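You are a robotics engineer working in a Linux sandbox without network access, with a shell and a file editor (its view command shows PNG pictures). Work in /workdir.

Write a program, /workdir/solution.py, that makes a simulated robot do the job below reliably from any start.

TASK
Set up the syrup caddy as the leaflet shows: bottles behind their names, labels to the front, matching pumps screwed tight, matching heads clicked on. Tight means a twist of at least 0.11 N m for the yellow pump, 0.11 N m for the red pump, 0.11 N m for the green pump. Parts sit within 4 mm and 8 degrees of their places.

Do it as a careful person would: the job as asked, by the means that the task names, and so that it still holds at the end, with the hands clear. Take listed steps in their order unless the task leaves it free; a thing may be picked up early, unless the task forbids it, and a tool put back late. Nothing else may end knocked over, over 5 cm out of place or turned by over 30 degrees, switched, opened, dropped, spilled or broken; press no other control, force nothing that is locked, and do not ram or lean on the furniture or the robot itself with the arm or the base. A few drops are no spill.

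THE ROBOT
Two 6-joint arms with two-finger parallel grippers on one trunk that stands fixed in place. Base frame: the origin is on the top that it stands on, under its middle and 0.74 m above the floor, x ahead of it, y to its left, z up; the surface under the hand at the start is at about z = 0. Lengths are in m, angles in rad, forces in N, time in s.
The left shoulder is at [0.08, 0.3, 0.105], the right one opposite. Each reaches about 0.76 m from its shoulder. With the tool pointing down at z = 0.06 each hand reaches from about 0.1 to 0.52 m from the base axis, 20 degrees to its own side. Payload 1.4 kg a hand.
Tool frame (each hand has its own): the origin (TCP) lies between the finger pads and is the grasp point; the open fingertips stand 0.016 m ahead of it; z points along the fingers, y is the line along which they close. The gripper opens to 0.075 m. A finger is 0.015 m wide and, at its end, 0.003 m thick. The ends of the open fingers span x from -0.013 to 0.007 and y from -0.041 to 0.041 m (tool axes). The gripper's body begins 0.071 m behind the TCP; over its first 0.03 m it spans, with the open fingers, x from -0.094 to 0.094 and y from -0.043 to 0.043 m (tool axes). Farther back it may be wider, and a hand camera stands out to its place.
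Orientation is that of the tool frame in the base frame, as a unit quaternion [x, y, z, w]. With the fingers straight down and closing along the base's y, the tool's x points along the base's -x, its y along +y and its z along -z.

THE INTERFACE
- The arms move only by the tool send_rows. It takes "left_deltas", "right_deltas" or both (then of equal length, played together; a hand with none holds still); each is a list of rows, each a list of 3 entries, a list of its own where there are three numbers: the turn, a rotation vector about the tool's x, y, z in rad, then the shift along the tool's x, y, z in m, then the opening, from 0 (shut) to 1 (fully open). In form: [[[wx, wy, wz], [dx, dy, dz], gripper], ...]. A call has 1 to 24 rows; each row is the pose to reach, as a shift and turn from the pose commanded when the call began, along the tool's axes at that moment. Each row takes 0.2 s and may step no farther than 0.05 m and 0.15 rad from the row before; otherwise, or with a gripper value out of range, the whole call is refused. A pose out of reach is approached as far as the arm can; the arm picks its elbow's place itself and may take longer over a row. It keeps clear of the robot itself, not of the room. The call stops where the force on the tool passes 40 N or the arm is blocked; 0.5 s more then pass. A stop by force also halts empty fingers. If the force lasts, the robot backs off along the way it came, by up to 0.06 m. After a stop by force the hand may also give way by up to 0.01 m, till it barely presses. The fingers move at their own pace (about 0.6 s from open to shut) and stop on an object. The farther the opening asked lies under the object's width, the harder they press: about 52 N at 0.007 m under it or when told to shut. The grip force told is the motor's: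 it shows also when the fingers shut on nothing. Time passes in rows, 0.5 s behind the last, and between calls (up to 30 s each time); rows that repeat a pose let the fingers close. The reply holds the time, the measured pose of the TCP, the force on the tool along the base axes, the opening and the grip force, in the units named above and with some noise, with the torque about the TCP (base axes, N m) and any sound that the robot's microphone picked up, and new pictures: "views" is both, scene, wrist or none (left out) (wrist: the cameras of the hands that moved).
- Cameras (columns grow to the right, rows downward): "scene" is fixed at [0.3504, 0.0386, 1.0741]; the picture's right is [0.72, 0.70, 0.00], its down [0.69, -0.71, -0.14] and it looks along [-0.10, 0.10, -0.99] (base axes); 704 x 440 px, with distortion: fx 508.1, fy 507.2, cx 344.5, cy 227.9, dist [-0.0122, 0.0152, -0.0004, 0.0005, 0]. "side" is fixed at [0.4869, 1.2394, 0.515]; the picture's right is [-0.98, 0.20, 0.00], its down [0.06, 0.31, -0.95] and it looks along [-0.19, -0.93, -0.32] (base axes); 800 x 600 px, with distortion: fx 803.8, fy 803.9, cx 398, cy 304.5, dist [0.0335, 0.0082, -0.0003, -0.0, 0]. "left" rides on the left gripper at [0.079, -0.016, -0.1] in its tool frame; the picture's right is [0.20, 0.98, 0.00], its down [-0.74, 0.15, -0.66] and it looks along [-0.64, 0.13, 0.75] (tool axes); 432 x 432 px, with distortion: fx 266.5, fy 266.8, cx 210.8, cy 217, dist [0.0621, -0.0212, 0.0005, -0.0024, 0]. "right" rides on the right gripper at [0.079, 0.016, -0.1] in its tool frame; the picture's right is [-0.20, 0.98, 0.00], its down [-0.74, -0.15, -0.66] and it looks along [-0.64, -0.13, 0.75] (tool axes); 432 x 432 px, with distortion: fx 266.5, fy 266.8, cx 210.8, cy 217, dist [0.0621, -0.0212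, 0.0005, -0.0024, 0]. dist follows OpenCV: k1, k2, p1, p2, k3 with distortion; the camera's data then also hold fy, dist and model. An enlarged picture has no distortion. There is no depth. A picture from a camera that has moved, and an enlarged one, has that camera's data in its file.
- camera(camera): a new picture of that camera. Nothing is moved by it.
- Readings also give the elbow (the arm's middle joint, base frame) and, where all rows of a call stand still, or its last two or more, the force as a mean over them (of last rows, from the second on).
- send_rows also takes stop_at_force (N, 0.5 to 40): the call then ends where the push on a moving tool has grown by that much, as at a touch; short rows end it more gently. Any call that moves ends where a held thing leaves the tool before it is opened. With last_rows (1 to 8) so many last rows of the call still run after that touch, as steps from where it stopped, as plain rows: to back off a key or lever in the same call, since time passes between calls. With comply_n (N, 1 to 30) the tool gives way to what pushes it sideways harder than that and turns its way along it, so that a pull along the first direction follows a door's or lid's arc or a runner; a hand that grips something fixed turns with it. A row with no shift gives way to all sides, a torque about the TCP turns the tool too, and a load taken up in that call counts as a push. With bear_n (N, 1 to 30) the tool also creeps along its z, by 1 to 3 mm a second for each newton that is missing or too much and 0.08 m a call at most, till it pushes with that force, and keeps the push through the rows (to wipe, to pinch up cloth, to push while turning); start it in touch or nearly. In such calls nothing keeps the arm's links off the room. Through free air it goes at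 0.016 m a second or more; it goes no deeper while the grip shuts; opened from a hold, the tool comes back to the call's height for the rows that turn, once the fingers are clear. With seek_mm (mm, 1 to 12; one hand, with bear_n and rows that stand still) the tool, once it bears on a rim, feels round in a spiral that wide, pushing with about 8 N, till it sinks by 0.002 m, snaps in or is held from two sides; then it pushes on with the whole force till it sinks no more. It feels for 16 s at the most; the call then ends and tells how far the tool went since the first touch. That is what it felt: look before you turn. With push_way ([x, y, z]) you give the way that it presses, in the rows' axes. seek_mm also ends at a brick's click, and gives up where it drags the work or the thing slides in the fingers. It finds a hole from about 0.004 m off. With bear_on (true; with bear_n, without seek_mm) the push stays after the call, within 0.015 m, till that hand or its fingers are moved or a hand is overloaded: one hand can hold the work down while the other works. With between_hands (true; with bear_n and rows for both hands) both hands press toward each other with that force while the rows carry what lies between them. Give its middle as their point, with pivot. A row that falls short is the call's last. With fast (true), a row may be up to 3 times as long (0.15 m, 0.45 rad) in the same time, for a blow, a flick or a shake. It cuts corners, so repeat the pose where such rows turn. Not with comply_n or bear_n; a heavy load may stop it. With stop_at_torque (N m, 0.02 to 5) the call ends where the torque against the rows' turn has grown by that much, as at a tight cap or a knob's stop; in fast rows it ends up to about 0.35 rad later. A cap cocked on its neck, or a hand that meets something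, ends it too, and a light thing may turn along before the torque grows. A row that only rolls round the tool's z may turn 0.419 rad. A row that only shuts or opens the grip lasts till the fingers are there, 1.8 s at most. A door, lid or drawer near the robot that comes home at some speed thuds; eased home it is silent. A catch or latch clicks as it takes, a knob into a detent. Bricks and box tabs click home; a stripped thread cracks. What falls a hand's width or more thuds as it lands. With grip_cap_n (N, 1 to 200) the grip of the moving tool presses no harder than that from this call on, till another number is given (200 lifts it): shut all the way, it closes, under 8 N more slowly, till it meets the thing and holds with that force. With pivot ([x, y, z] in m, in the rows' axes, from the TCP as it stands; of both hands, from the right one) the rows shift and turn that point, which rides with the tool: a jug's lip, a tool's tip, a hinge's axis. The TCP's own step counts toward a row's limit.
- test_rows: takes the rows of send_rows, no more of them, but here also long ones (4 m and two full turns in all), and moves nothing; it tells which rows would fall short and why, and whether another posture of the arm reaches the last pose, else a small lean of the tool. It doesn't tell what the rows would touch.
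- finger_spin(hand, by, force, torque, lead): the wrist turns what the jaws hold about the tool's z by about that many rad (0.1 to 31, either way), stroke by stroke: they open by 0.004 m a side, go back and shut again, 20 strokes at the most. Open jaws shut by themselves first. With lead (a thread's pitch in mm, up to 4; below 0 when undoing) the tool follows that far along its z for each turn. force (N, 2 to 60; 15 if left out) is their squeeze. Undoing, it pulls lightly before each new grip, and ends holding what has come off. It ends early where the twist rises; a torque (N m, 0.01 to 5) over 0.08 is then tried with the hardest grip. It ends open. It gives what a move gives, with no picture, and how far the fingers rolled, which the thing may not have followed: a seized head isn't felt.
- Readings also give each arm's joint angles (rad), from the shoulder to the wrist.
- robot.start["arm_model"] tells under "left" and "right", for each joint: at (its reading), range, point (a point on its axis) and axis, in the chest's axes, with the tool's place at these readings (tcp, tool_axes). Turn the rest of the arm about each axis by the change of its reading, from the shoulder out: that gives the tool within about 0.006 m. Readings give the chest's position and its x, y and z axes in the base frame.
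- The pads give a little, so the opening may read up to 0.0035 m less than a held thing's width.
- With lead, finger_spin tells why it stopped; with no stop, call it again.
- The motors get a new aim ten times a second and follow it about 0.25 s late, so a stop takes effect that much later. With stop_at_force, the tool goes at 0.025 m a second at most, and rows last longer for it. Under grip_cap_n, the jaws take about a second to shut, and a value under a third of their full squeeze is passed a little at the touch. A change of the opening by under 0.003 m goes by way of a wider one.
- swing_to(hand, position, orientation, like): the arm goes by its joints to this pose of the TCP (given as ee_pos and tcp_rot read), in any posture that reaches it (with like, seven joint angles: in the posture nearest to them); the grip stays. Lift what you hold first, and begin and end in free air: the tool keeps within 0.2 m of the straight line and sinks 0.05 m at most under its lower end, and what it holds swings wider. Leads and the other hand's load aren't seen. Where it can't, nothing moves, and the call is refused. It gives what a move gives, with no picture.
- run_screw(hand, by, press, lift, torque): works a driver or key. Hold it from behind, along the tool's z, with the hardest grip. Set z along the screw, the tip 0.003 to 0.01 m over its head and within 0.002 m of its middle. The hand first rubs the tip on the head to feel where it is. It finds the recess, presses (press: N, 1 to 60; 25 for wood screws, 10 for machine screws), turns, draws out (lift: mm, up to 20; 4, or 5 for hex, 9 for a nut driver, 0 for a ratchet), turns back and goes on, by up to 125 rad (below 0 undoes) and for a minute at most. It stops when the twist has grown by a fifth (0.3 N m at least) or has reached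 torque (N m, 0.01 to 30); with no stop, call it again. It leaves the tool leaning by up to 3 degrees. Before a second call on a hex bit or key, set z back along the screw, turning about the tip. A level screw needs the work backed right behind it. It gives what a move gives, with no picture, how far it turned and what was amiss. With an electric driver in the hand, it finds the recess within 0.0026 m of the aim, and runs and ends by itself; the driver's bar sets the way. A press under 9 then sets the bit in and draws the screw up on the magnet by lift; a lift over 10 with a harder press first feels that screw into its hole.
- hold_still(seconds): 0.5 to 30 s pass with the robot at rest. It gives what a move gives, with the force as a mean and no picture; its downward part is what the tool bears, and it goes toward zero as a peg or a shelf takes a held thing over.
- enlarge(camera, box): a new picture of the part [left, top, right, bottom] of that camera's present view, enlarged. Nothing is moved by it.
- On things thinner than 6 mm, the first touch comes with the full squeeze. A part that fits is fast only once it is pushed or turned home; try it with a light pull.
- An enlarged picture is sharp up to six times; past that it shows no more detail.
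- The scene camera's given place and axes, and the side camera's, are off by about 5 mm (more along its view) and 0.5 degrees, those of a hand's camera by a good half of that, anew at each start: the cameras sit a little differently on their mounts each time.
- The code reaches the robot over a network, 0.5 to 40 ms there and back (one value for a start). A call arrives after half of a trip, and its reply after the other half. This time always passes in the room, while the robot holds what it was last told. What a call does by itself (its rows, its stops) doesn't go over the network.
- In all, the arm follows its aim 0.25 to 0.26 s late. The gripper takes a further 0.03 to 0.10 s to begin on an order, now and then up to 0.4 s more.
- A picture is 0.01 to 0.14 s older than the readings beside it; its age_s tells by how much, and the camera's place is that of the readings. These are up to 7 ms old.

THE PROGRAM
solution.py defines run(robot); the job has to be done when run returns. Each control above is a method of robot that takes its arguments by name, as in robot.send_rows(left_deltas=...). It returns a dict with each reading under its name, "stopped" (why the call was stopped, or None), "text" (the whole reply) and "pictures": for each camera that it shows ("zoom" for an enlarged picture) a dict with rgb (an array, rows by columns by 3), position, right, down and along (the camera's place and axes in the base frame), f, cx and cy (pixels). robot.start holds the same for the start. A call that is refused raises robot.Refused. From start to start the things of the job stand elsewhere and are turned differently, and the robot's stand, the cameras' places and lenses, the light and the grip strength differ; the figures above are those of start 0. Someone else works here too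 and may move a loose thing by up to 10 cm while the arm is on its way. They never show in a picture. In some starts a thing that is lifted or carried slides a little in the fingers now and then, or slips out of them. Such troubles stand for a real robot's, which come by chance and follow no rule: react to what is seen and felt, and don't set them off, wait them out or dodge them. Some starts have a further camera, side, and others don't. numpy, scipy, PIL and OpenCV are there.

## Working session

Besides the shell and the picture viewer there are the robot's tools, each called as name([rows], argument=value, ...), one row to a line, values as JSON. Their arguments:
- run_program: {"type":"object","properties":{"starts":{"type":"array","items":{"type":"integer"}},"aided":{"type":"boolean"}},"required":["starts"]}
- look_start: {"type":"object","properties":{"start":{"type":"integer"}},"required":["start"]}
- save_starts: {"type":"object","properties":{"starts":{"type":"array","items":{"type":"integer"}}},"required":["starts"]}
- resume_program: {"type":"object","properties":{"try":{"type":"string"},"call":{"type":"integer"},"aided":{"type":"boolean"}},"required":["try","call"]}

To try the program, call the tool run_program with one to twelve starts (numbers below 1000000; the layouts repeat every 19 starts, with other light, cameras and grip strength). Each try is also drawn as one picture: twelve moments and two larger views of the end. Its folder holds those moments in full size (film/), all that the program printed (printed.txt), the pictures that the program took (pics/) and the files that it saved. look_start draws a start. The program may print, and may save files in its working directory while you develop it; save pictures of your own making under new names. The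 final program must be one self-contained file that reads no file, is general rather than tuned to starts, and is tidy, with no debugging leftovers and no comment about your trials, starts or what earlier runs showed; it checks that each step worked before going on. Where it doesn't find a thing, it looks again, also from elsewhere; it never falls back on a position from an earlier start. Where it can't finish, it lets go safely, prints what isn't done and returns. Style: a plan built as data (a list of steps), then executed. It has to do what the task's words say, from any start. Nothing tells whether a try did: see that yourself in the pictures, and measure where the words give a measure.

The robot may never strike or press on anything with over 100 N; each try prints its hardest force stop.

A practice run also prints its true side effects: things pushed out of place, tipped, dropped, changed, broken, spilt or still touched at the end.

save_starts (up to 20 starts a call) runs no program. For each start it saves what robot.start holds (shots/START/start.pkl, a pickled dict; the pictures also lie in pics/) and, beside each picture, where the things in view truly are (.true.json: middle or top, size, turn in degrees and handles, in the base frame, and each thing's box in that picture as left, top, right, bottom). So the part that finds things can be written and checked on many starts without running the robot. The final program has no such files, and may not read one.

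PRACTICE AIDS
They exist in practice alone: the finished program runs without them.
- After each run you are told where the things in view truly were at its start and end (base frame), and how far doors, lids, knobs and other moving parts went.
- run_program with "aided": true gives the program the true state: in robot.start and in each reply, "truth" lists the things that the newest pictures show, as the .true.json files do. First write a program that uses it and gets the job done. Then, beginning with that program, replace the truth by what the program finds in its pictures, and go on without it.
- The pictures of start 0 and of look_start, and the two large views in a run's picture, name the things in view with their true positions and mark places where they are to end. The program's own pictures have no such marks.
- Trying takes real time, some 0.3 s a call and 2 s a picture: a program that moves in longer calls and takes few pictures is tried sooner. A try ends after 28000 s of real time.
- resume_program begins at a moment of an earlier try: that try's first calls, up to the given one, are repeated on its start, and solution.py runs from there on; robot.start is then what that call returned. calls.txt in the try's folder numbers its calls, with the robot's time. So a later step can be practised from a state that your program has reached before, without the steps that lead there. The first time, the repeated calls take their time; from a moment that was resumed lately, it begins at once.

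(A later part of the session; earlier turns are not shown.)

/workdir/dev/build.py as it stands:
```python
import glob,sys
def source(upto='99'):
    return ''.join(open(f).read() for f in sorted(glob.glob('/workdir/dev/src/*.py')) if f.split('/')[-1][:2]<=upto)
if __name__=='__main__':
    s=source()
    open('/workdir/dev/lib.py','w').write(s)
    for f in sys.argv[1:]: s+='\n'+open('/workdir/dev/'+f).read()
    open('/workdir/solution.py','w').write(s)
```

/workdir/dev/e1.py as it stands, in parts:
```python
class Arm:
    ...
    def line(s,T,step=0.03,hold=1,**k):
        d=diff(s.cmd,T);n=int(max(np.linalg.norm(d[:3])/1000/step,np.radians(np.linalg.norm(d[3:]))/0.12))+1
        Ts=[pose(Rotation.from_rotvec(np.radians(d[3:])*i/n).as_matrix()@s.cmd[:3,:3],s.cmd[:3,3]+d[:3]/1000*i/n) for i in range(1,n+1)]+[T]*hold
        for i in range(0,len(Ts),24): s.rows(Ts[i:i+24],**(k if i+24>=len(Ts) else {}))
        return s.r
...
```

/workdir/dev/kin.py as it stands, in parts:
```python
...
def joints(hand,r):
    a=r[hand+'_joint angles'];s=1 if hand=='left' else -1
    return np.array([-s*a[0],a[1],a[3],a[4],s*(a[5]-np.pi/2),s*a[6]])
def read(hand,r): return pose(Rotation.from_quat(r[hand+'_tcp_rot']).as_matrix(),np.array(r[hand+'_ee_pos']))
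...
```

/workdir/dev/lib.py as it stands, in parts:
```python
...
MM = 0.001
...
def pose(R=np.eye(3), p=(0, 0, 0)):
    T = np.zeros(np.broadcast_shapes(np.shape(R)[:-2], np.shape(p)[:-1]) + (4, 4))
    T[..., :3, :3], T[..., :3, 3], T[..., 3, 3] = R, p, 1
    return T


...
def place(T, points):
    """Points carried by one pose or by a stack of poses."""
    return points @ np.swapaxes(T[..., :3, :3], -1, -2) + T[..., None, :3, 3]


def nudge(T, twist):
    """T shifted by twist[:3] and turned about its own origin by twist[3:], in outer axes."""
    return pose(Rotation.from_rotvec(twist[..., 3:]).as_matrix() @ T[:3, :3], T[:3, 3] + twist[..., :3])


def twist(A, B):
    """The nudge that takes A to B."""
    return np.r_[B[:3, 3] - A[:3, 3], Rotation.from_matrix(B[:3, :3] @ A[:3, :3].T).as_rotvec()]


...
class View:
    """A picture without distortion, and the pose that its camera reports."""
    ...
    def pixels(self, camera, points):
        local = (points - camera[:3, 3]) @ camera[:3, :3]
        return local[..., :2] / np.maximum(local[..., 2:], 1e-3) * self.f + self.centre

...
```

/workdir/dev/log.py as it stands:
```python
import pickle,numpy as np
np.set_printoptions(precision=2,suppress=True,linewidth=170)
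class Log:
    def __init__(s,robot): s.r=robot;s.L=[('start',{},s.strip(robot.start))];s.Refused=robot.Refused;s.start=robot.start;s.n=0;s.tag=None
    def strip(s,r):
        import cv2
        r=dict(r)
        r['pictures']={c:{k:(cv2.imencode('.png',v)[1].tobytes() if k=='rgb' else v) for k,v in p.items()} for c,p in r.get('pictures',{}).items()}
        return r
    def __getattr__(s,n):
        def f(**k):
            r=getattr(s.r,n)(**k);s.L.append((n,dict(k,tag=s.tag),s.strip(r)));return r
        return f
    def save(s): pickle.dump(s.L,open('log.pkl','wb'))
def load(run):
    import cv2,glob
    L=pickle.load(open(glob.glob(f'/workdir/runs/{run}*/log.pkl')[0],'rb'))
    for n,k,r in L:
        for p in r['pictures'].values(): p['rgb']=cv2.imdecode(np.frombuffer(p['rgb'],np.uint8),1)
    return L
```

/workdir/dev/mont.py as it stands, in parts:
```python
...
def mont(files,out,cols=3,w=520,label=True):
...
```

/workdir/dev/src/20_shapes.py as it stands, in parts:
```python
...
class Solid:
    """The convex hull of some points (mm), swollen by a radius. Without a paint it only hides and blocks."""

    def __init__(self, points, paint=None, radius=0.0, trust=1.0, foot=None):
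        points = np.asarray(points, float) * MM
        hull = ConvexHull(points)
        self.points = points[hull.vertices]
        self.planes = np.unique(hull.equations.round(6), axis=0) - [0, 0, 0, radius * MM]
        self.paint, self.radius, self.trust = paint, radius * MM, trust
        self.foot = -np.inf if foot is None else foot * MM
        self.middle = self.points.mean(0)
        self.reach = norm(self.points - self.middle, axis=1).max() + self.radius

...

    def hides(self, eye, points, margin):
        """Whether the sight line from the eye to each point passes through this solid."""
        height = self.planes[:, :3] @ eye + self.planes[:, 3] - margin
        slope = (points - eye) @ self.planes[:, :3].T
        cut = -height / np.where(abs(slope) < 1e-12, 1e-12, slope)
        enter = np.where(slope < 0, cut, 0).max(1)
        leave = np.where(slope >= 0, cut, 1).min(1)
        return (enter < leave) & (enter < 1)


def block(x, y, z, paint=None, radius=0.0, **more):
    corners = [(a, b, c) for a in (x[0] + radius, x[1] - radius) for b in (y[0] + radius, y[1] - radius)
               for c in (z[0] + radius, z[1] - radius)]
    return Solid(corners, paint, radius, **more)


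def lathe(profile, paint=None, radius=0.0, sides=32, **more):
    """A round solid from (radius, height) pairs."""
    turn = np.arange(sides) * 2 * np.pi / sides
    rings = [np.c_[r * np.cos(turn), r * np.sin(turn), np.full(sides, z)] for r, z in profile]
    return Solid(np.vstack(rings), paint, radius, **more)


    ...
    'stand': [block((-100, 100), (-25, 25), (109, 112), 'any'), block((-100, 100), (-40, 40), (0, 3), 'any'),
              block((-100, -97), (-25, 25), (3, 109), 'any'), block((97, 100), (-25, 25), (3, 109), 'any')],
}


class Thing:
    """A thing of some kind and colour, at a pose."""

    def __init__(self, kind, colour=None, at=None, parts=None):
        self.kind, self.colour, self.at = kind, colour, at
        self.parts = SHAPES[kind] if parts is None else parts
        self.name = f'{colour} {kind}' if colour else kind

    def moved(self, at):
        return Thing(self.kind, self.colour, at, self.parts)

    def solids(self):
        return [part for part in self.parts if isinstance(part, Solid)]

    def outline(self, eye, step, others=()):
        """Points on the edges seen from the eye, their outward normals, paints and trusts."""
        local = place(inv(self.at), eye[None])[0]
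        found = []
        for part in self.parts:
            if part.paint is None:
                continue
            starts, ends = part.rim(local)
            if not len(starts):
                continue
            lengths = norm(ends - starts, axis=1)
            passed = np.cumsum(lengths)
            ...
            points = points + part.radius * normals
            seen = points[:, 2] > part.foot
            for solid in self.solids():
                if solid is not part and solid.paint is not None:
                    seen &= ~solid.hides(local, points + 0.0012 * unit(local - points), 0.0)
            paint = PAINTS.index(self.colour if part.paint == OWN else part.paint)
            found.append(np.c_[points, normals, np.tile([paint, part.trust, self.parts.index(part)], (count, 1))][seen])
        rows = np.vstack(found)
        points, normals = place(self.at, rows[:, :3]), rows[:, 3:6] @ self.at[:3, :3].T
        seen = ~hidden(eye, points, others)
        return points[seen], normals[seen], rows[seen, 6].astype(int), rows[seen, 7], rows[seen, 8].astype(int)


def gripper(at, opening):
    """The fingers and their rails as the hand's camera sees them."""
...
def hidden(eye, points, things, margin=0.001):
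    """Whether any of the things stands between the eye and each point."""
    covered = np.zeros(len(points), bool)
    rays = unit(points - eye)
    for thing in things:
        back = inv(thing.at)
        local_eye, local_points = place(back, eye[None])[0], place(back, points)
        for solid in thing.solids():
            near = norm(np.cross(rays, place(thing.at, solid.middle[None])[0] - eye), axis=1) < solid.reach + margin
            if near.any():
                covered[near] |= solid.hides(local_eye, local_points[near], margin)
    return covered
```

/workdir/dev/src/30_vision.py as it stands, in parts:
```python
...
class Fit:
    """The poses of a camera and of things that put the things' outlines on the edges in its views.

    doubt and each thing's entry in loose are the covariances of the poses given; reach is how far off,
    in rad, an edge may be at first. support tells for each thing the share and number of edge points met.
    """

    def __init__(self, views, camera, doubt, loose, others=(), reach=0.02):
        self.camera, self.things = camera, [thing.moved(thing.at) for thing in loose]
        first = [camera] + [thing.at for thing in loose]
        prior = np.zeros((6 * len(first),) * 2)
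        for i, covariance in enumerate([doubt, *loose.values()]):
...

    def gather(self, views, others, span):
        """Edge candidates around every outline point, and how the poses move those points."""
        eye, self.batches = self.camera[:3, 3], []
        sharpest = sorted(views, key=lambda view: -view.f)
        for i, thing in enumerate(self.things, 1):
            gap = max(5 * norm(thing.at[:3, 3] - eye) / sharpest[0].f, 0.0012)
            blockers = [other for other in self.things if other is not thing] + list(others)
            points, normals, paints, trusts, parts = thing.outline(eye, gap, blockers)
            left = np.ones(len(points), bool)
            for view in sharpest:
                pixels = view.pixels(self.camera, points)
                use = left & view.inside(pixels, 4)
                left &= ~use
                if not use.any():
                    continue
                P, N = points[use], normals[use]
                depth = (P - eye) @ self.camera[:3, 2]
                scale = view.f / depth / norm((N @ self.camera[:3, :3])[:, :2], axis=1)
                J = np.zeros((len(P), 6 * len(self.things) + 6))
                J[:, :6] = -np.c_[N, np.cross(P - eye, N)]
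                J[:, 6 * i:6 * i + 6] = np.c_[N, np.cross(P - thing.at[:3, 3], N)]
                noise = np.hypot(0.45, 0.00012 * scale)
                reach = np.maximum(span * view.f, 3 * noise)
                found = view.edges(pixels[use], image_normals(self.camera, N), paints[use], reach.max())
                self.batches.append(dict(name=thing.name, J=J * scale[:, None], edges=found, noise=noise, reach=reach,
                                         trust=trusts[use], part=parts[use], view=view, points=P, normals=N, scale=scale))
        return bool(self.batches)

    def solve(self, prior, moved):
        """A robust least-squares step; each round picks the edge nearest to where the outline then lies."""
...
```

```bash
cd /workdir; cat dev/x3.py dev/t4.py dev/t3.py dev/mont.py; cat shots/0/pics/*scene*.true.json | head -c 3500; ls start0/pics shots/0 shots/0/pics
```

```text
def run(robot):
    R=Log(robot);arms={h:Arm(R,h) for h in('left','right')}
    tr={t['name']:t for t in robot.start['truth']}
    c=np.array(tr['syrup caddy']['centre']);rng=np.random.default_rng(1)
    def jmove(A,q,**k):
        q0=ik(A.h,A.cmd);n=2
        while True:
            Ts=fk(A.h,np.linspace(q0,q,n+1))
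            d=np.array([diff(a,b) for a,b in zip(Ts,Ts[1:])])
            if np.linalg.norm(d[:,:3],axis=1).max()<45 and np.linalg.norm(d[:,3:],axis=1).max()<8: break
            n+=1
        Ts=list(Ts[1:])+[Ts[-1]]
        for i in range(0,len(Ts),24): A.rows(Ts[i:i+24],**(k if i+24>=len(Ts) else {}))
    def park(A):
        jmove(A,np.array([ik(A.h,A.cmd)[0],-0.5,1.5,1.3,0,0]))
        jmove(A,np.array([1.2*(1 if A.h=='left' else -1),-0.5,1.5,1.3,0,0]))
    try:
        for A in arms.values():
            T=A.cmd.copy();T[2,3]+=0.02;A.line(T);park(A)
        R.camera(camera='scene')
        for n in tr:
            if 'leaflet' in n or n.endswith('pump'): continue
            p=robot.start['pictures']['scene'];u=proj(p,np.array(tr[n]['centre']));h,w=p['rgb'].shape[:2];k=2.5 if 'caddy' in n else 3 if 'stand' in n else 6
            u=np.clip(u,[w/2/k,h/2/k],[w-w/2/k,h-h/2/k]);R.tag=n
            R.enlarge(camera='scene',box=[u[0]-w/2/k,u[1]-h/2/k,u[0]+w/2/k,u[1]+h/2/k])
        R.tag=None
        for h,A in arms.items():
            b=BASE[h];az=np.arctan2(c[1]-b[1],c[0]-b[0]);n=0;near=np.hypot(*(c-b)[:2])<0.36
            jmove(A,np.array([az,-0.5,1.5,1.3,0,0]))
            while n<(20 if near else 8):
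                q=rng.uniform([az-0.8,-0.7,0.9,0.6,-0.6,-1.9],[az+0.8,0.6,2.1,1.5,0.6,1.9])
                T=fk(h,q);cam=T[:3,:3]@np.array([0.079,0,-0.1])+T[:3,3];d=T[:3,:3]@np.array([-0.35,0,0.93])
                w=c-cam
                if np.arccos(w@d/np.linalg.norm(w))>0.2 or T[2,3]<0.19 or cam[2]<0.22 or T[2,3]>0.3 or np.linalg.norm(w)>0.42: continue
                if np.hypot(*(T[:2,3]-b[:2]))>0.36 or np.hypot(*cam[:2])<0.12 or np.hypot(*T[:2,3])<0.14: continue
                n+=1
                jmove(A,q,views='wrist')
                R.enlarge(camera=h,box=[0,0,216,216]);R.enlarge(camera=h,box=[216,0,432,216])
            park(A)
    finally: R.save()
import sys,time,pickle;sys.path.insert(0,'dev')
from t3 import *
from scipy.optimize import least_squares
from kin import BASE
S=dict(off=np.array([1,1,1,3,3,3])*DEG,mount=np.r_[[.003]*3,[.3*DEG]*3],base=np.r_[[.003]*3,[.3*DEG]*3],sag=np.array([0,.15,.2,.5,.5,.5])*DEG,back=np.ones(6)*.15*DEG,
  link=np.tile(np.r_[[.001]*3,[.2*DEG]*3],4),harm=np.ones(12)*.5*DEG)
def model(h,q,tau,sg,mount,P):
    q=q+P['off']+P['sag']*tau+P['back']*sg+P['harm'][:6]*np.sin(q-[0,0,1.57,1.3,0,0])+P['harm'][6:]*(np.cos(q-[0,0,1.57,1.3,0,0])-1)
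    e=lambda x:pose(Rotation.from_rotvec(x[3:]).as_matrix(),x[:3])
    F=shift(BASE[h])@e(P['base'])@pose(rot(2,q[:,0]))
    for i,(ax,a,off) in enumerate(((1,q[:,1],(0.02,0,0)),(1,q[:,2]-np.pi/2,(0,0,0.264)),(1,q[:,3]-np.pi/2,(0.245,0,0.06)),(0,q[:,4],(0,0,-0.074)),(2,q[:,5],(0,0,0)))):
        F=F@shift(off)@(e(P['link'][6*i:6*i+6]) if i<4 else np.eye(4))@pose(rot(ax,a))
    return F@pose(np.diag([-1,1,-1.]),[-0.044,0,-0.1663])@mount@e(P['mount'])
for key,D in out.items():
    h=key[1];print(key,len(D))
    M0=[inv(d[1])@d[2] for d in D];print('   told mount sd',sh(np.std([twist(M0[0],m) for m in M0],0)*10)/10)
    q=np.array([ik(h,pose(fk(h,d[0])[:3,:3],d[1][:3,3])) for d in D]);tau=np.array([feats(h,d[0],d[2])[1] for d in D]);sg=np.sign(np.diff(q,axis=0,prepend=q[:1]))
    Ls=[np.linalg.cholesky(inv(d[4]+spread(.15,.15,.03,.03)+(lambda J:J@J.T)(feats(h,d[0],d[2])[0])*(0.05*DEG)**2)).T for d in D]
    if len(D)<20: continue
    for names in('off mount base','off mount base back','off mount base back sag','off mount base back sag link','off mount base back sag harm'):
        names=names.split();n=[len(S[k]) for k in names]
        def un(x):
            P={k:0*v for k,v in S.items()};P.update({k:v*S[k] for k,v in zip(names,np.split(x,np.cumsum(n)[:-1]))});return P
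        def res(x): return np.array([twist(c,d[3]) for c,d in zip(model(h,q,tau,sg,M0[0],un(x)),D)])
        f=lambda x:np.r_[np.concatenate([L@r for L,r in zip(Ls,res(x))]),x]
        s=least_squares(f,np.zeros(sum(n)),loss='soft_l1',f_scale=2,max_nfev=15);P=un(s.x)
        rt=np.array([twist(c@inv(M0[0]),d[3]@inv(M0[0])) for c,d in zip(model(h,q,tau,sg,M0[0],P),D)])
        print('  ',names[-1],'cost %.0f ev %.0f'%(s.cost,s.cost+0.5*np.linalg.slogdet(s.jac.T@s.jac)[1]),sh(np.median(abs(rt),0)*15)/10,'off',P['off']/DEG,'base',sh(P['base']),names[-1],P[names[-1]]/DEG if names[-1] in('back','sag','harm') else '')
import sys,time,pickle;sys.path.insert(0,'dev')
from util import *
np.set_printoptions(precision=2,suppress=True,linewidth=170)
out=pickle.load(open('dev/o.pkl','rb'))
AX=[2,1,1,1,0,2];M=[0,1.3,1.0,0.45,0.4,0.8];COM=[(0,0,0),(0,0,.13),(.12,0,.055),(.05,0,-.06),(0,0,0),(0,0,-.08)]
def feats(h,q,cam):
    F=frames(h,q);c=cam[:3,3];J=np.array([np.r_[np.cross(F[j][:3,AX[j]],c-F[j][:3,3]),F[j][:3,AX[j]]] for j in range(6)]).T
    com=[place(F[j],np.array([COM[j]]))[0] for j in range(6)]
    tau=np.array([sum(np.cross(com[k]-F[j][:3,3],[0,0,-9.81*M[k]])@F[j][:3,AX[j]] for k in range(j,6)) for j in range(6)])
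    R=cam[:3,:3];mount=np.block([[R,0*R],[0*R,R]])
    base=np.array([np.r_[e,0,0,0] for e in np.eye(3)]+[np.r_[np.cross(e,c-F[0][:3,3]),e] for e in np.eye(3)]).T
    return J,tau,mount,base
if __name__=='__main__':
  for key,D in out.items():
    h=key[1];print(key,len(D))
    for name in('off','off+sag','off+sag+scale','off+sag+back','all'):
        A=[];Y=[];C=[];qm=np.mean([d[0] for d in D],0);qp=D[0][0]
        for q,Tr,told,cam,cov,sup,_ in D:
            J,tau,mount,base=feats(h,q,told);sg=np.sign(q-qp);qp=q
            cols=[J*3*DEG,mount*np.r_[[.002]*3,[.3*DEG]*3],base*np.r_[[.001]*3,[.1*DEG]*3]]
            if 'sag' in name or name=='all': cols.append(J*tau*np.array([0,.3,.3,1,1,1])*DEG)
            if 'scale' in name or name=='all': cols.append(J*(q-qm)*0.02)
            if 'back' in name or name=='all': cols.append(J*sg*0.5*DEG)
            A.append(np.hstack(cols));Y.append(twist(told,cam));C.append(cov+spread(.2,.2,.05,.05)+J@J.T*(0.1*DEG)**2)
        A=np.array(A);Y=np.array(Y);w=np.ones(len(D));Ci=inv(np.array(C))
        for it in range(8):
            H=np.einsum('n,nia,nij,njb->ab',w,A,Ci,A)+np.eye(A.shape[2]);x=np.linalg.solve(H,np.einsum('n,nia,nij,nj->a',w,A,Ci,Y))
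            r=Y-A@x;m=np.einsum('ni,nij,nj->n',r,Ci,r);w=1/(1+m/max(20,2*np.median(m)))
        rt=np.array([twist(d[1],nudge(d[2],y)@inv(d[2])@d[1])-twist(d[1],nudge(d[2],a@x)@inv(d[2])@d[1]) for d,y,a in zip(D,Y,A)])
        print('  %-14s'%name,'chi %.0f'%np.median(m),sh(np.median(abs(rt),0)*15)/10,'off',x[:6]*3, 'sag' ,x[18:24]*[0,.3,.3,1,1,1] if len(x)>18 else '')
        if name=='all':
            print('     mount',x[6:12]*[2,2,2,.3,.3,.3],'base',x[12:18],'\n     scale',x[24:30]*2,'back',x[30:36]*.5)
            print('     jointres',np.median(abs(np.array([np.linalg.solve(feats(h,d[0],d[2])[0],e) for d,e in zip(D,r)])),0)*1.5/DEG, 'meas sd',sh(np.median([np.sqrt(np.diag(d[4])) for d in D],0)*10)/10)
import sys,cv2,numpy as np
def mont(files,out,cols=3,w=520,label=True):
    ims=[]
    for f in files:
        im=cv2.imread(f) if isinstance(f,str) else f
        im=cv2.resize(im,(w,int(round(im.shape[0]*w/im.shape[1]))),interpolation=cv2.INTER_AREA if im.shape[1]>w else cv2.INTER_CUBIC)
        if label and isinstance(f,str): cv2.putText(im,f.split('/')[-1][:-4],(4,14),0,0.5,(0,255,255),1)
        ims.append(im)
    rows=[]
    for k in range(0,len(ims),cols):
        g=ims[k:k+cols];h=max(i.shape[0] for i in g)
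        g=[np.pad(i,((0,h-i.shape[0]),(0,0),(0,0))) for i in g]
        g+=[np.zeros((h,w,3),np.uint8)]*(cols-len(g))
        rows.append(np.hstack(g))
    cv2.imwrite(out,np.vstack(rows))
if __name__=='__main__':
    mont(sys.argv[4:],sys.argv[1],int(sys.argv[2]),int(sys.argv[3]))
{"time_s": 0.0, "things": [{"name": "small vanilla bottle", "centre": [0.407, 0.279, 0.062], "size": [0.05, 0.05, 0.124], "yaw": 78.0, "tilt": 0, "foot_top_z": [0.0, 0.124], "box": [421, 215, 455, 251]}, {"name": "small cherry bottle", "centre": [0.424, 0.051, 0.062], "size": [0.05, 0.05, 0.124], "yaw": -137.0, "tilt": 0, "foot_top_z": [0.0, 0.124], "box": [356, 308, 384, 335]}, {"name": "small mint bottle", "centre": [0.497, 0.243, 0.062], "size": [0.05, 0.05, 0.124], "yaw": -151.0, "tilt": 0, "foot_top_z": [0.0, 0.124], "box": [443, 261, 480, 291]}, {"name": "yellow pump", "centre": [0.232, -0.161, 0.089], "size": [0.035, 0.035, 0.138], "yaw": -130.0, "tilt": 0, "foot_top_z": [0.02, 0.158], "box": [206, 323, 227, 343]}, {"name": "yellow pump head", "centre": [0.109, 0.015, 0.011], "size": [0.024, 0.048, 0.021], "yaw": -149.0, "tilt": 0, "foot_top_z": [0.0, 0.021], "box": [240, 216, 253, 240]}, {"name": "red pump", "centre": [0.312, -0.066, 0.089], "size": [0.035, 0.035, 0.138], "yaw": -130.0, "tilt": 0, "foot_top_z": [0.02, 0.158], "box": [274, 316, 294, 336]}, {"name": "red pump head", "centre": [0.156, -0.101, 0.011], "size": [0.024, 0.048, 0.021], "yaw": -93.0, "tilt": 0, "foot_top_z": [0.0, 0.021], "box": [215, 274, 235, 293]}, {"name": "green pump", "centre": [0.272, -0.113, 0.089], "size": [0.035, 0.035, 0.138], "yaw": -130.0, "tilt": 0, "foot_top_z": [0.02, 0.158], "box": [240, 319, 260, 339]}, {"name": "green pump head", "centre": [0.027, -0.116, 0.011], "size": [0.024, 0.048, 0.021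], "yaw": -126.0, "tilt": 0, "foot_top_z": [0.0, 0.021], "box": [171, 234, 185, 257]}, {"name": "syrup caddy", "centre": [0.279, 0.11, 0.018], "size": [0.27, 0.08, 0.036], "yaw": -135.0, "tilt": 0, "foot_top_z": [0.0, 0.036], "box": [272, 230, 404, 272]}, {"name": "pump stand", "centre": [0.272, -0.113, 0.056], "size": [0.2, 0.08, 0.112], "yaw": -130.0, "tilt": 0, "foot_top_z": [0.0, 0.112], "box": [196, 302, 310, 351]}, {"name": "syrup leaflet", "centre": [0.524, -0.146, 0.133], "size": [0.42, 0.193, 0.265], "yaw": -141.0, "tilt": 0, "foot_top_z": [0.0, 0.265], "box": [206, 368, 459, 457]}]}shots/0:
pics
start.pkl

shots/0/pics:
000_left.json
000_left.png
000_left.true.json
000_right.json
000_right.png
000_right.true.json
000_scene.json
000_scene.png
000_scene.true.json
000_side.json
000_side.png
000_side.true.json

start0/pics:
000_left.json
000_left.png
000_right.json
000_right.png
000_scene.json
000_scene.png
000_side.json
000_side.png
```

View /workdir/start0/pics/000_side.png

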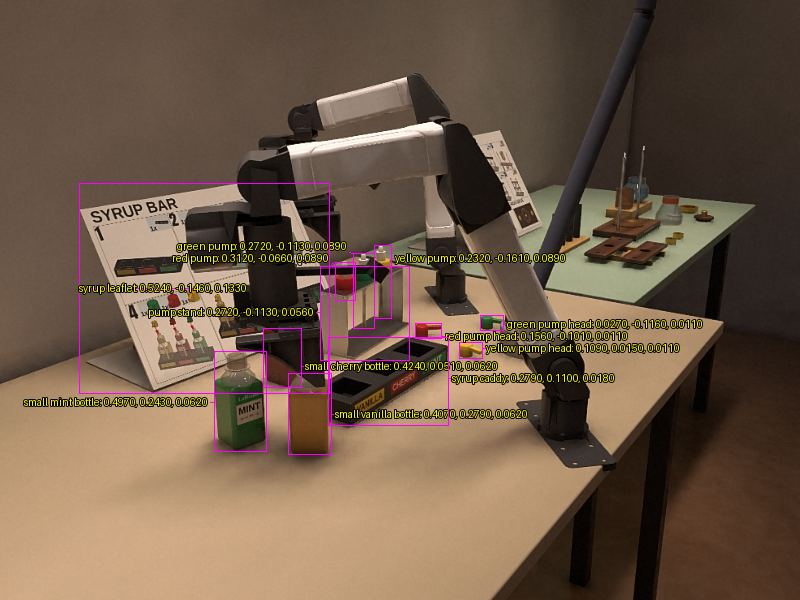

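View /workdir/start0/pics/000_scene.png

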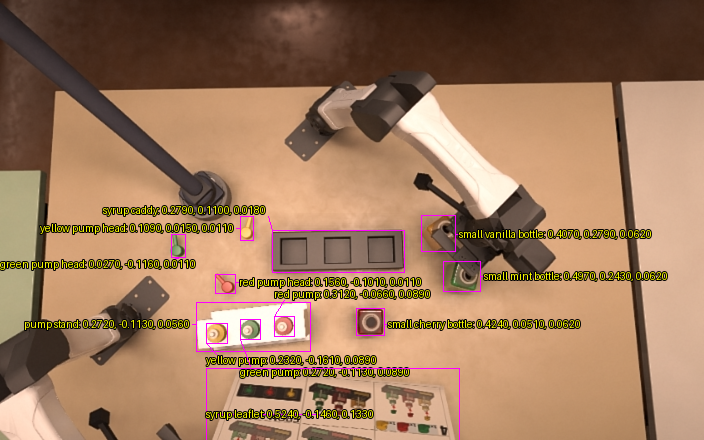

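```bash
cd /workdir; cat > dev/lay.py <<'E'
import sys,json,glob,pickle;sys.path.insert(0,'dev')
import numpy as np,cv2
def truth(s):
    out={}
    for f in glob.glob(f'/workdir/shots/{s}/pics/*.true.json'):
        for t in json.load(open(f))['things']: out[t['name']]=t
    return out
def layout(k):
    out={}
    for s in (k+19,k):
        out.update(truth(s))
    return out
if __name__=='__main__':
    ims=[]
    for k in range(19):
        tr=layout(k);st=pickle.load(open(f'shots/{k}/start.pkl','rb'))
        im=np.full((400,400,3),255,np.uint8);P=lambda p:(int(200-p[1]*400),int(340-p[0]*400))
        for n,t in tr.items():
            c=np.array(t['centre'][:2]);y=np.radians(t['yaw']);R=np.array([[np.cos(y),-np.sin(y)],[np.sin(y),np.cos(y)]]);s=np.array(t['size'][:2])/2
            col=(0,200,220) if 'yellow' in n or 'vanilla' in n else (0,0,220) if 'red' in n or 'cherry' in n else (0,160,0) if 'green' in n or 'mint' in n else (90,90,90)
            pts=[P(c+R@(s*[a,b])) for a,b in((-1,-1),(1,-1),(1,1),(-1,1))]
            cv2.polylines(im,[np.array(pts)],True,col,1);cv2.line(im,pts[0],pts[1],col,3)
        for b in((0.06,0.3),(0.06,-0.3),(0,0)): cv2.circle(im,P(b),18,(0,0,0),1)
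        for h in('left','right'): cv2.drawMarker(im,P(st[h+'_ee_pos']),(255,0,0))
        cv2.putText(im,f'{k} n={len(tr)}',(5,15),0,.5,(0,0,0));cv2.rectangle(im,(0,0),(399,399),(0,0,0))
        ims.append(im[20:])
        cv2.putText(ims[-1],f'{k} n={len(tr)}',(5,15),0,.5,(0,0,0))
    ims.append(ims[0]*0)
    cv2.imwrite('dev/m.png',np.vstack([np.hstack(ims[i:i+5]) for i in range(0,20,5)]))
E
python3 dev/lay.py
```

```text
(no output)
```

View /workdir/dev/m.png

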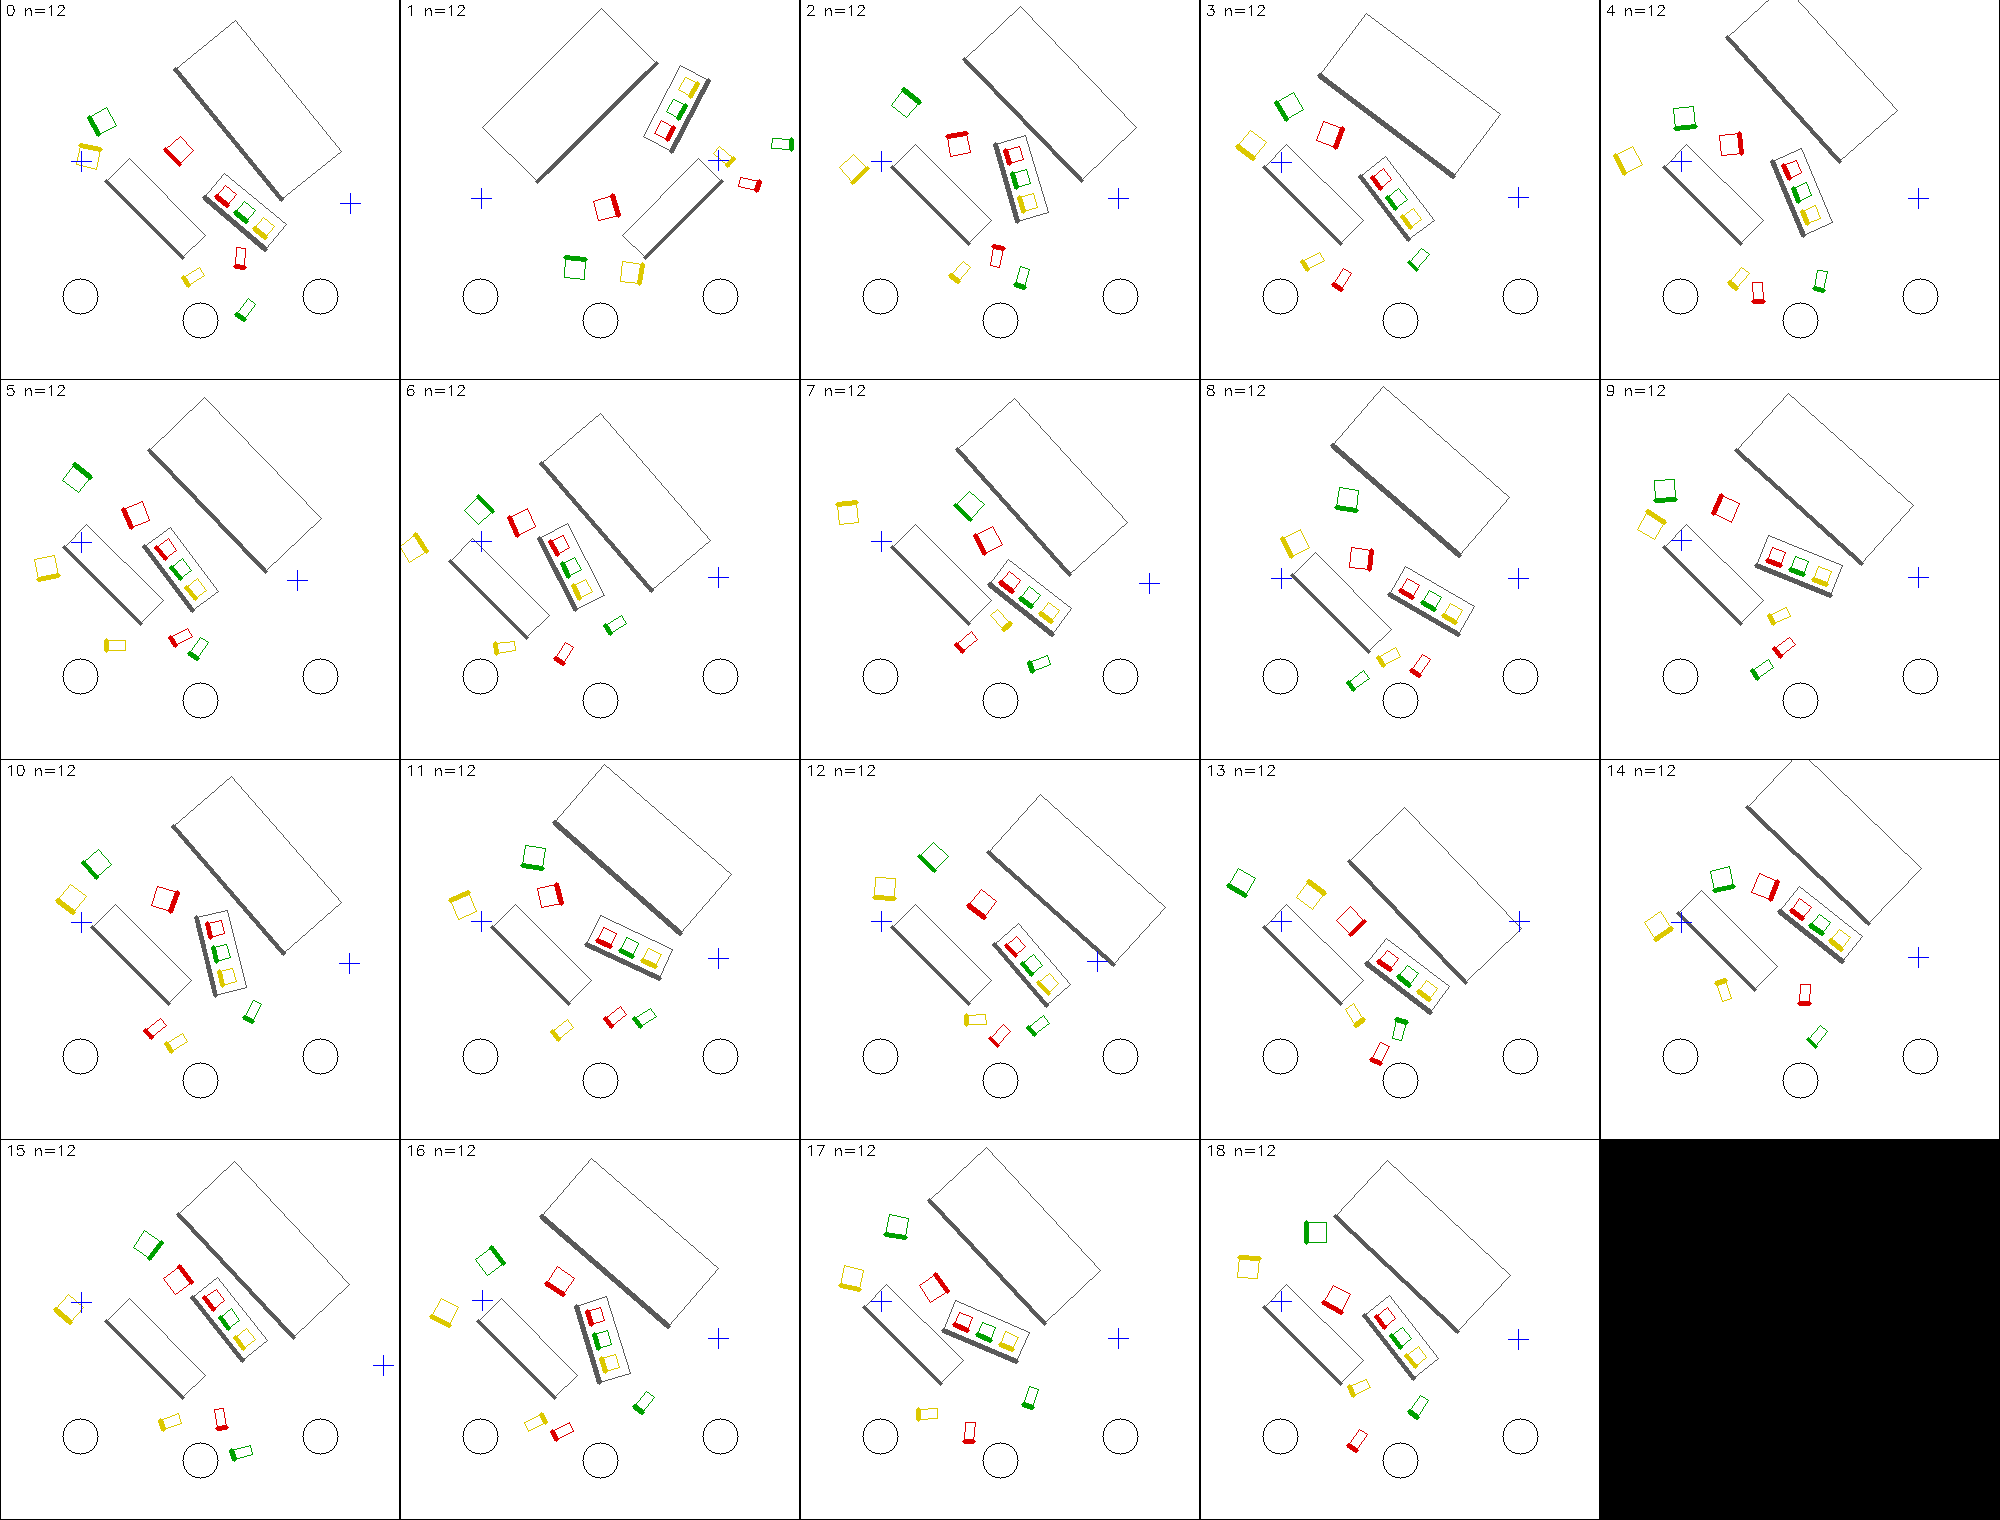

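```bash
cd /workdir; cat > dev/src/15_belief.py <<'E'


# ---------------------------------------------------------------- what is known, and how surely

class Body:
    """A frame that rides on its parent, or else stands in the room."""

    def __init__(self, local=None, parent=None):
        self.local, self.parent = local, parent

    @property
    def at(self):
        return self.local if self.parent is None else self.parent.at @ self.local

    def rides_on(self, other):
        return self.parent is not None and (self.parent is other or self.parent.rides_on(other))

    def effect(self):
        """How this body's own errors nudge it, in the room's axes."""
        return np.kron(np.eye(2), np.eye(3) if self.parent is None else self.parent.at[:3, :3])

    def correct(self, error):
        self.local = nudge(self.local, error)


class Belief:
    """One Gaussian over the errors of all bodies: things, cameras and the arms' joints."""

    def __init__(self):
        self.rows, self.P = {}, np.zeros((0, 0))

    def reset(self, body, covariance):
        if body not in self.rows:
            self.rows[body] = np.arange(len(covariance)) + len(self.P)
            self.P = np.pad(self.P, (0, len(covariance)))
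        self.fade(self.rows[body], 0.0, covariance)

    def fade(self, rows, kept, covariance):
        self.P[rows] *= kept
        self.P[:, rows] *= kept
        self.P[np.ix_(rows, rows)] += covariance

    def loosen(self, body, covariance):
        self.fade(self.rows[body], 1.0, covariance)

    def put(self, body, parent, local, covariance):
        body.parent, body.local = parent, local
        self.reset(body, covariance)

    def effects(self, bodies):
        H = np.zeros((len(bodies), 6, len(self.P)))
        for rows, body in zip(H, bodies):
            origin, link = body.at[:3, 3], body
            while link is not None:
                lever = np.eye(6)
                lever[:3, 3:] = np.cross(np.eye(3), origin - link.at[:3, 3]).T
                rows[:, self.rows[link]] = lever @ link.effect()
                link = link.parent
        return H.reshape(-1, len(self.P))

    def doubt(self, bodies):
        H = self.effects(bodies)
        return H @ self.P @ H.T + 1e-10 * np.eye(len(H))

    def learn(self, bodies, nudges, covariance=None):
        """Take over that these bodies are really nudged so, with that covariance left."""
        H, before = self.effects(bodies), self.doubt(bodies)
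        gain = np.linalg.solve(before, H @ self.P).T
        if covariance is not None:
            self.P -= gain @ (before - covariance) @ gain.T
            self.P = (self.P + self.P.T) / 2
        errors = gain @ nudges
        for body, rows in self.rows.items():
            body.correct(errors[rows])
E
python3 - <<'E'
import re
p='/workdir/dev/src/20_shapes.py';s=open(p).read()
s=s.replace('''    def __init__(self, points, paint=None, radius=0.0, trust=1.0, foot=None):
        points = np.asarray(points, float) * MM
''','''    def __init__(self, points, paint=None, radius=0.0, trust=1.0, foot=None, turned=False):
        points = np.asarray(points, float) * MM
        self.centre, self.half = (points.max(0) + points.min(0)) / 2, np.ptp(points, axis=0) / 2 + radius * MM
        self.corner = self.half[0] if turned else radius * MM
''')
s=s.replace('''    def hides(self, eye, points, margin):''','''    def distance(self, points):
        """Signed distance to the upright box or cylinder around this solid."""
        out = abs(points - self.centre) - self.half
        x, y = out[:, 0] + self.corner, out[:, 1] + self.corner
        side = np.hypot(np.maximum(x, 0), np.maximum(y, 0)) + np.minimum(np.maximum(x, y), 0) - self.corner
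        return np.hypot(np.maximum(side, 0), np.maximum(out[:, 2], 0)) + np.minimum(np.maximum(side, out[:, 2]), 0)

    def hides(self, eye, points, margin):''')
s=s.replace("return Solid(np.vstack(rings), paint, radius, **more)","return Solid(np.vstack(rings), paint, radius, turned=True, **more)")
s=s.replace('''class Thing:
    """A thing of some kind and colour, at a pose."""

    def __init__(self, kind, colour=None, at=None, parts=None):
        self.kind, self.colour, self.at = kind, colour, at
''','''class Thing(Body):
    """A body with the shape of some kind of thing, in some colour."""

    def __init__(self, kind, colour=None, local=None, parts=None):
        super().__init__(local)
        self.kind, self.colour = kind, colour
''')
s=s.replace('''        local = place(inv(self.at), eye[None])[0]
        found = []''','''        at = self.at
        local = place(inv(at), eye[None])[0]
        found = [np.zeros((0, 9))]''').replace("points, normals = place(self.at, rows[:, :3]), rows[:, 3:6] @ self.at[:3, :3].T","points, normals = place(at, rows[:, :3]), rows[:, 3:6] @ at[:3, :3].T")
s=s.replace('''        back = inv(thing.at)
''','''        at = thing.at
        back = inv(at)
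''').replace("place(thing.at, solid.middle[None])[0]","place(at, solid.middle[None])[0]")
s=s.replace('''(3, 109), 'any')],
}''','''(3, 109), 'any')],
    'leaflet': [block((-210, 210), (0, 6), (0, 305), 'any')],
    'foot': [lathe([(42, 0), (42, 140)]), block((-40, 40), (-100, 100), (0, 6))],
    'post': [lathe([(50, 0), (50, 105)]), lathe([(34, 105), (34, 150)])],
    'pole': [lathe([(24, 0), (24, 900)], sides=12)],
    'upper arm': [block((-38, 38), (-45, 45), (-35, 300))],
    'forearm': [block((-35, 280), (-40, 40), (-35, 95))],
    'wrist': [block((-35, 102), (-36, 36), (-38, 38)), block((-35, 50), (-40, 40), (30, 108))],
    'hand': [block((-94, 10), (-62, 62), (-88, -50)), lathe([(1, 0), (1, 1)]), block((-76, -12), (-32, 32), (-170, -85)),
             block((-50, 8), (-52, 52), (-50, 16)), block((-15, 105), (-36, 36), (-132, -85))],
}''').replace(" lathe([(1, 0), (1, 1)]),","")
open(p,'w').write(s)
p='/workdir/dev/src/30_vision.py';s=open(p).read()
a=s.index('    doubt and each thing');b=s.index('    def gather')
s=s[:a]+'''    doubt is the joint covariance of the poses given; reach is how far off, in rad, an edge may be at first.
    support tells for each thing the share of its edge points that were met, and their number.
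    """

    def __init__(self, views, camera, things, doubt, others, reach):
        self.camera, self.things = camera, [thing.moved(thing.at) for thing in things]
        first, prior = [camera] + [thing.at for thing in things], inv(doubt)
        finest = 2.0 / max(view.f for view in views)
        self.nudges, self.covariance = np.zeros(len(doubt)), doubt
        self.support = {thing.name: (0.0, 0) for thing in things}
        for span in np.geomspace(max(reach, 2 * finest), 1.5 * finest, 4):
            if not self.gather(views, others, span):
                break
            step = self.solve(prior, self.nudges)
            self.camera = nudge(self.camera, step[:6])
            for i, thing in enumerate(self.things, 1):
                thing.correct(step[6 * i:6 * i + 6])
            now = [self.camera] + [thing.at for thing in self.things]
            self.nudges = np.concatenate([twist(a, b) for a, b in zip(first, now)])

'''+s[b:]
open(p,'w').write(s)
E
cat dev/t2.py; cat dev/x4.py; python3 - <<'E'
import sys;sys.path.insert(0,'/workdir/dev')
from log import load
L=load('008_start12')
for n,k,r in L: print(n,{a:b for a,b in k.items() if 'deltas' not in a},list(r['pictures']),r.get('left_opening'))
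print(L[1][2]['text'])
E
```

```text
import sys,pickle,json;sys.path.insert(0,'dev')
from rect import *
from kin import *
ims=[]
p=pickle.load(open('shots/0/start.pkl','rb'))['pictures']
ims.append(rect(p['side'],[0,0,0],[1,0,0],[0,0,1],(-300,100),(0,600),0.9,50,gain=2))
p=pickle.load(open('shots/6/start.pkl','rb'))['pictures']
ims.append(rect(p['side'],[0,0,0],[0,1,0],[0,0,1],(-150,150),(0,600),0.9,50,gain=2))
def leaf(i):
    t=[t for t in json.load(open(f'shots/{i}/pics/000_scene.true.json'))['things'] if 'leaf' in t['name']][0]
    return rot(2,np.radians(t['yaw'])),np.array([*t['centre'][:2],0])
R,c=leaf(1);p=loadpic('runs/002_start1/pics/001_zoom');a=np.radians(20)
ims.append(rect(p,c+R@[0,-0.0955,0],R[:,0],R@[0,np.sin(a),np.cos(a)],(-240,240),(-20,340),1.5,20,gain=1.5))
R,c=leaf(7);p=pickle.load(open('shots/7/start.pkl','rb'))['pictures']
ims.append(rect(p['side'],c+R@[-0.21,0,0],R[:,1],[0,0,1],(-120,120),(-20,340),1.5,20,gain=2))
cv2.imwrite('dev/m.png',np.hstack([i[:540] for i in ims]))
def run(robot):
    R=Log(robot);A=Arm(R,'left')
    def zoom(cam,X,k=6):
        p=robot.start['pictures'][cam];u=proj(p,np.array(X));h,w=p['rgb'].shape[:2]
        u=np.clip(u,[w/2/k,h/2/k],[w-w/2/k,h-h/2/k])
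        R.enlarge(camera=cam,box=[u[0]-w/2/k,u[1]-h/2/k,u[0]+w/2/k,u[1]+h/2/k])
    try:
        T=A.cmd.copy();T[2,3]+=0.025;A.line(T)
        A.line(tool([0.3,0.33,0.16],0))
        for yaw,g in((0,1),(np.pi/2,1),(np.pi/2,0),(np.pi/2,0.4)):
            A.g=g
            A.line(tool([0.31,0.42,0.12],yaw),hold=5,views='wrist');zoom('side',[0.33,0.42,0.24],1.6);zoom('side',[0.31,0.42,0.15],4)
            R.enlarge(camera='left',box=[100,130,330,360])
    finally: R.save()
start {} ['scene', 'right', 'left', 'side'] 0.0749
send_rows {'tag': None} [] 0.0749
send_rows {'tag': None} [] 0.0749
send_rows {'views': 'wrist', 'tag': None} ['left'] 0.0749
enlarge {'camera': 'side', 'box': [np.float64(126.73677185567067), np.float64(104.67238865870559), np.float64(626.7367718556707), np.float64(479.6723886587056)], 'tag': None} ['zoom'] None
enlarge {'camera': 'side', 'box': [np.float64(289.181326984351), np.float64(271.31724798125305), np.float64(489.181326984351), np.float64(421.31724798125305)], 'tag': None} ['zoom'] None
enlarge {'camera': 'left', 'box': [100, 130, 330, 360], 'tag': None} ['zoom'] None
send_rows {'views': 'wrist', 'tag': None} ['left'] 0.0749
enlarge {'camera': 'side', 'box': [np.float64(126.73677185567067), np.float64(104.67238865870559), np.float64(626.7367718556707), np.float64(479.6723886587056)], 'tag': None} ['zoom'] None
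enlarge {'camera': 'side', 'box': [np.float64(289.181326984351), np.float64(271.31724798125305), np.float64(489.181326984351), np.float64(421.31724798125305)], 'tag': None} ['zoom'] None
enlarge {'camera': 'left', 'box': [100, 130, 330, 360], 'tag': None} ['zoom'] None
send_rows {'views': 'wrist', 'tag': None} ['left'] 0.0
enlarge {'camera': 'side', 'box': [np.float64(126.73677185567067), np.float64(104.67238865870559), np.float64(626.7367718556707), np.float64(479.6723886587056)], 'tag': None} ['zoom'] None
enlarge {'camera': 'side', 'box': [np.float64(289.181326984351), np.float64(271.31724798125305), np.float64(489.181326984351), np.float64(421.31724798125305)], 'tag': None} ['zoom'] None
enlarge {'camera': 'left', 'box': [100, 130, 330, 360], 'tag': None} ['zoom'] None
send_rows {'views': 'wrist', 'tag': None} ['left'] 0.0299
enlarge {'camera': 'side', 'box': [np.float64(126.73677185567067), np.float64(104.67238865870559), np.float64(626.7367718556707), np.float64(479.6723886587056)], 'tag': None} ['zoom'] None
enlarge {'camera': 'side', 'box': [np.float64(289.181326984351), np.float64(271.31724798125305), np.float64(489.181326984351), np.float64(421.31724798125305)], 'tag': None} ['zoom'] None
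enlarge {'camera': 'left', 'box': [100, 130, 330, 360], 'tag': None} ['zoom'] None
t: 1.0
left_ee_pos: [0.3963, 0.2948, 0.1522]
left_tcp_rot: [0.001, 1.0, -0.003, 0.001]
left_force: [-1.9, 0.6, -0.9]
left_wrist_torque: [0.05, -0.02, 0.0]
left_opening: 0.0749
left_finger_force: 0.1
left_joint angles: [0.01, 0.44, 0.0, 1.176, 1.524, 1.564, 0.009]
left_elbow: [0.1922, 0.2991, 0.344]
right_ee_pos: [0.2974, -0.2436, 0.1275]
right_tcp_rot: [-0.001, 1.0, 0.003, -0.005]
right_force: [-0.3, -0.1, -0.3]
right_wrist_torque: [0.0, 0.03, 0.0]
right_opening: 0.0749
right_finger_force: 0.1
right_joint angles: [0.194, 0.065, 0.0, 1.751, 1.335, 1.562, 0.192]
right_elbow: [0.0959, -0.2932, 0.368]
left joints allow a turn about the tool's z of: [2.094, -2.094]
chest position: [0.0001, -0.0, 0.105]
chest axes: [[1.0, 0.0, 0.0], [0.0, 1.0, 0.0], [0.0, 0.0, 1.0]]
```

```bash
cd /workdir; python3 dev/build.py; cat > dev/t.py <<'E'
import sys,pickle;sys.path.insert(0,'dev')
from util import *
L=load('008_start12');ims=[]
for i in(3,11,15):
    r=L[i][2];v=View(L[i+3][2]['pictures']['zoom']);T=read('left',r);g=gripper(T,r['left_opening'])
    im=cv2.resize((255*(v.rgb[:,:,::-1]/255)**0.5).astype(np.uint8),None,fx=1.5,fy=1.5,interpolation=cv2.INTER_CUBIC)
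    P=g.outline(v.told[:3,3],0.002)[0]
    for p in v.pixels(v.told,P): cv2.circle(im,tuple((p*1.5).round().astype(int)),1,(255,0,255),-1)
    ims.append(im)
mont(ims,'dev/m.png',3,648)
E
python3 dev/t.py
```

```text
(no output)
```

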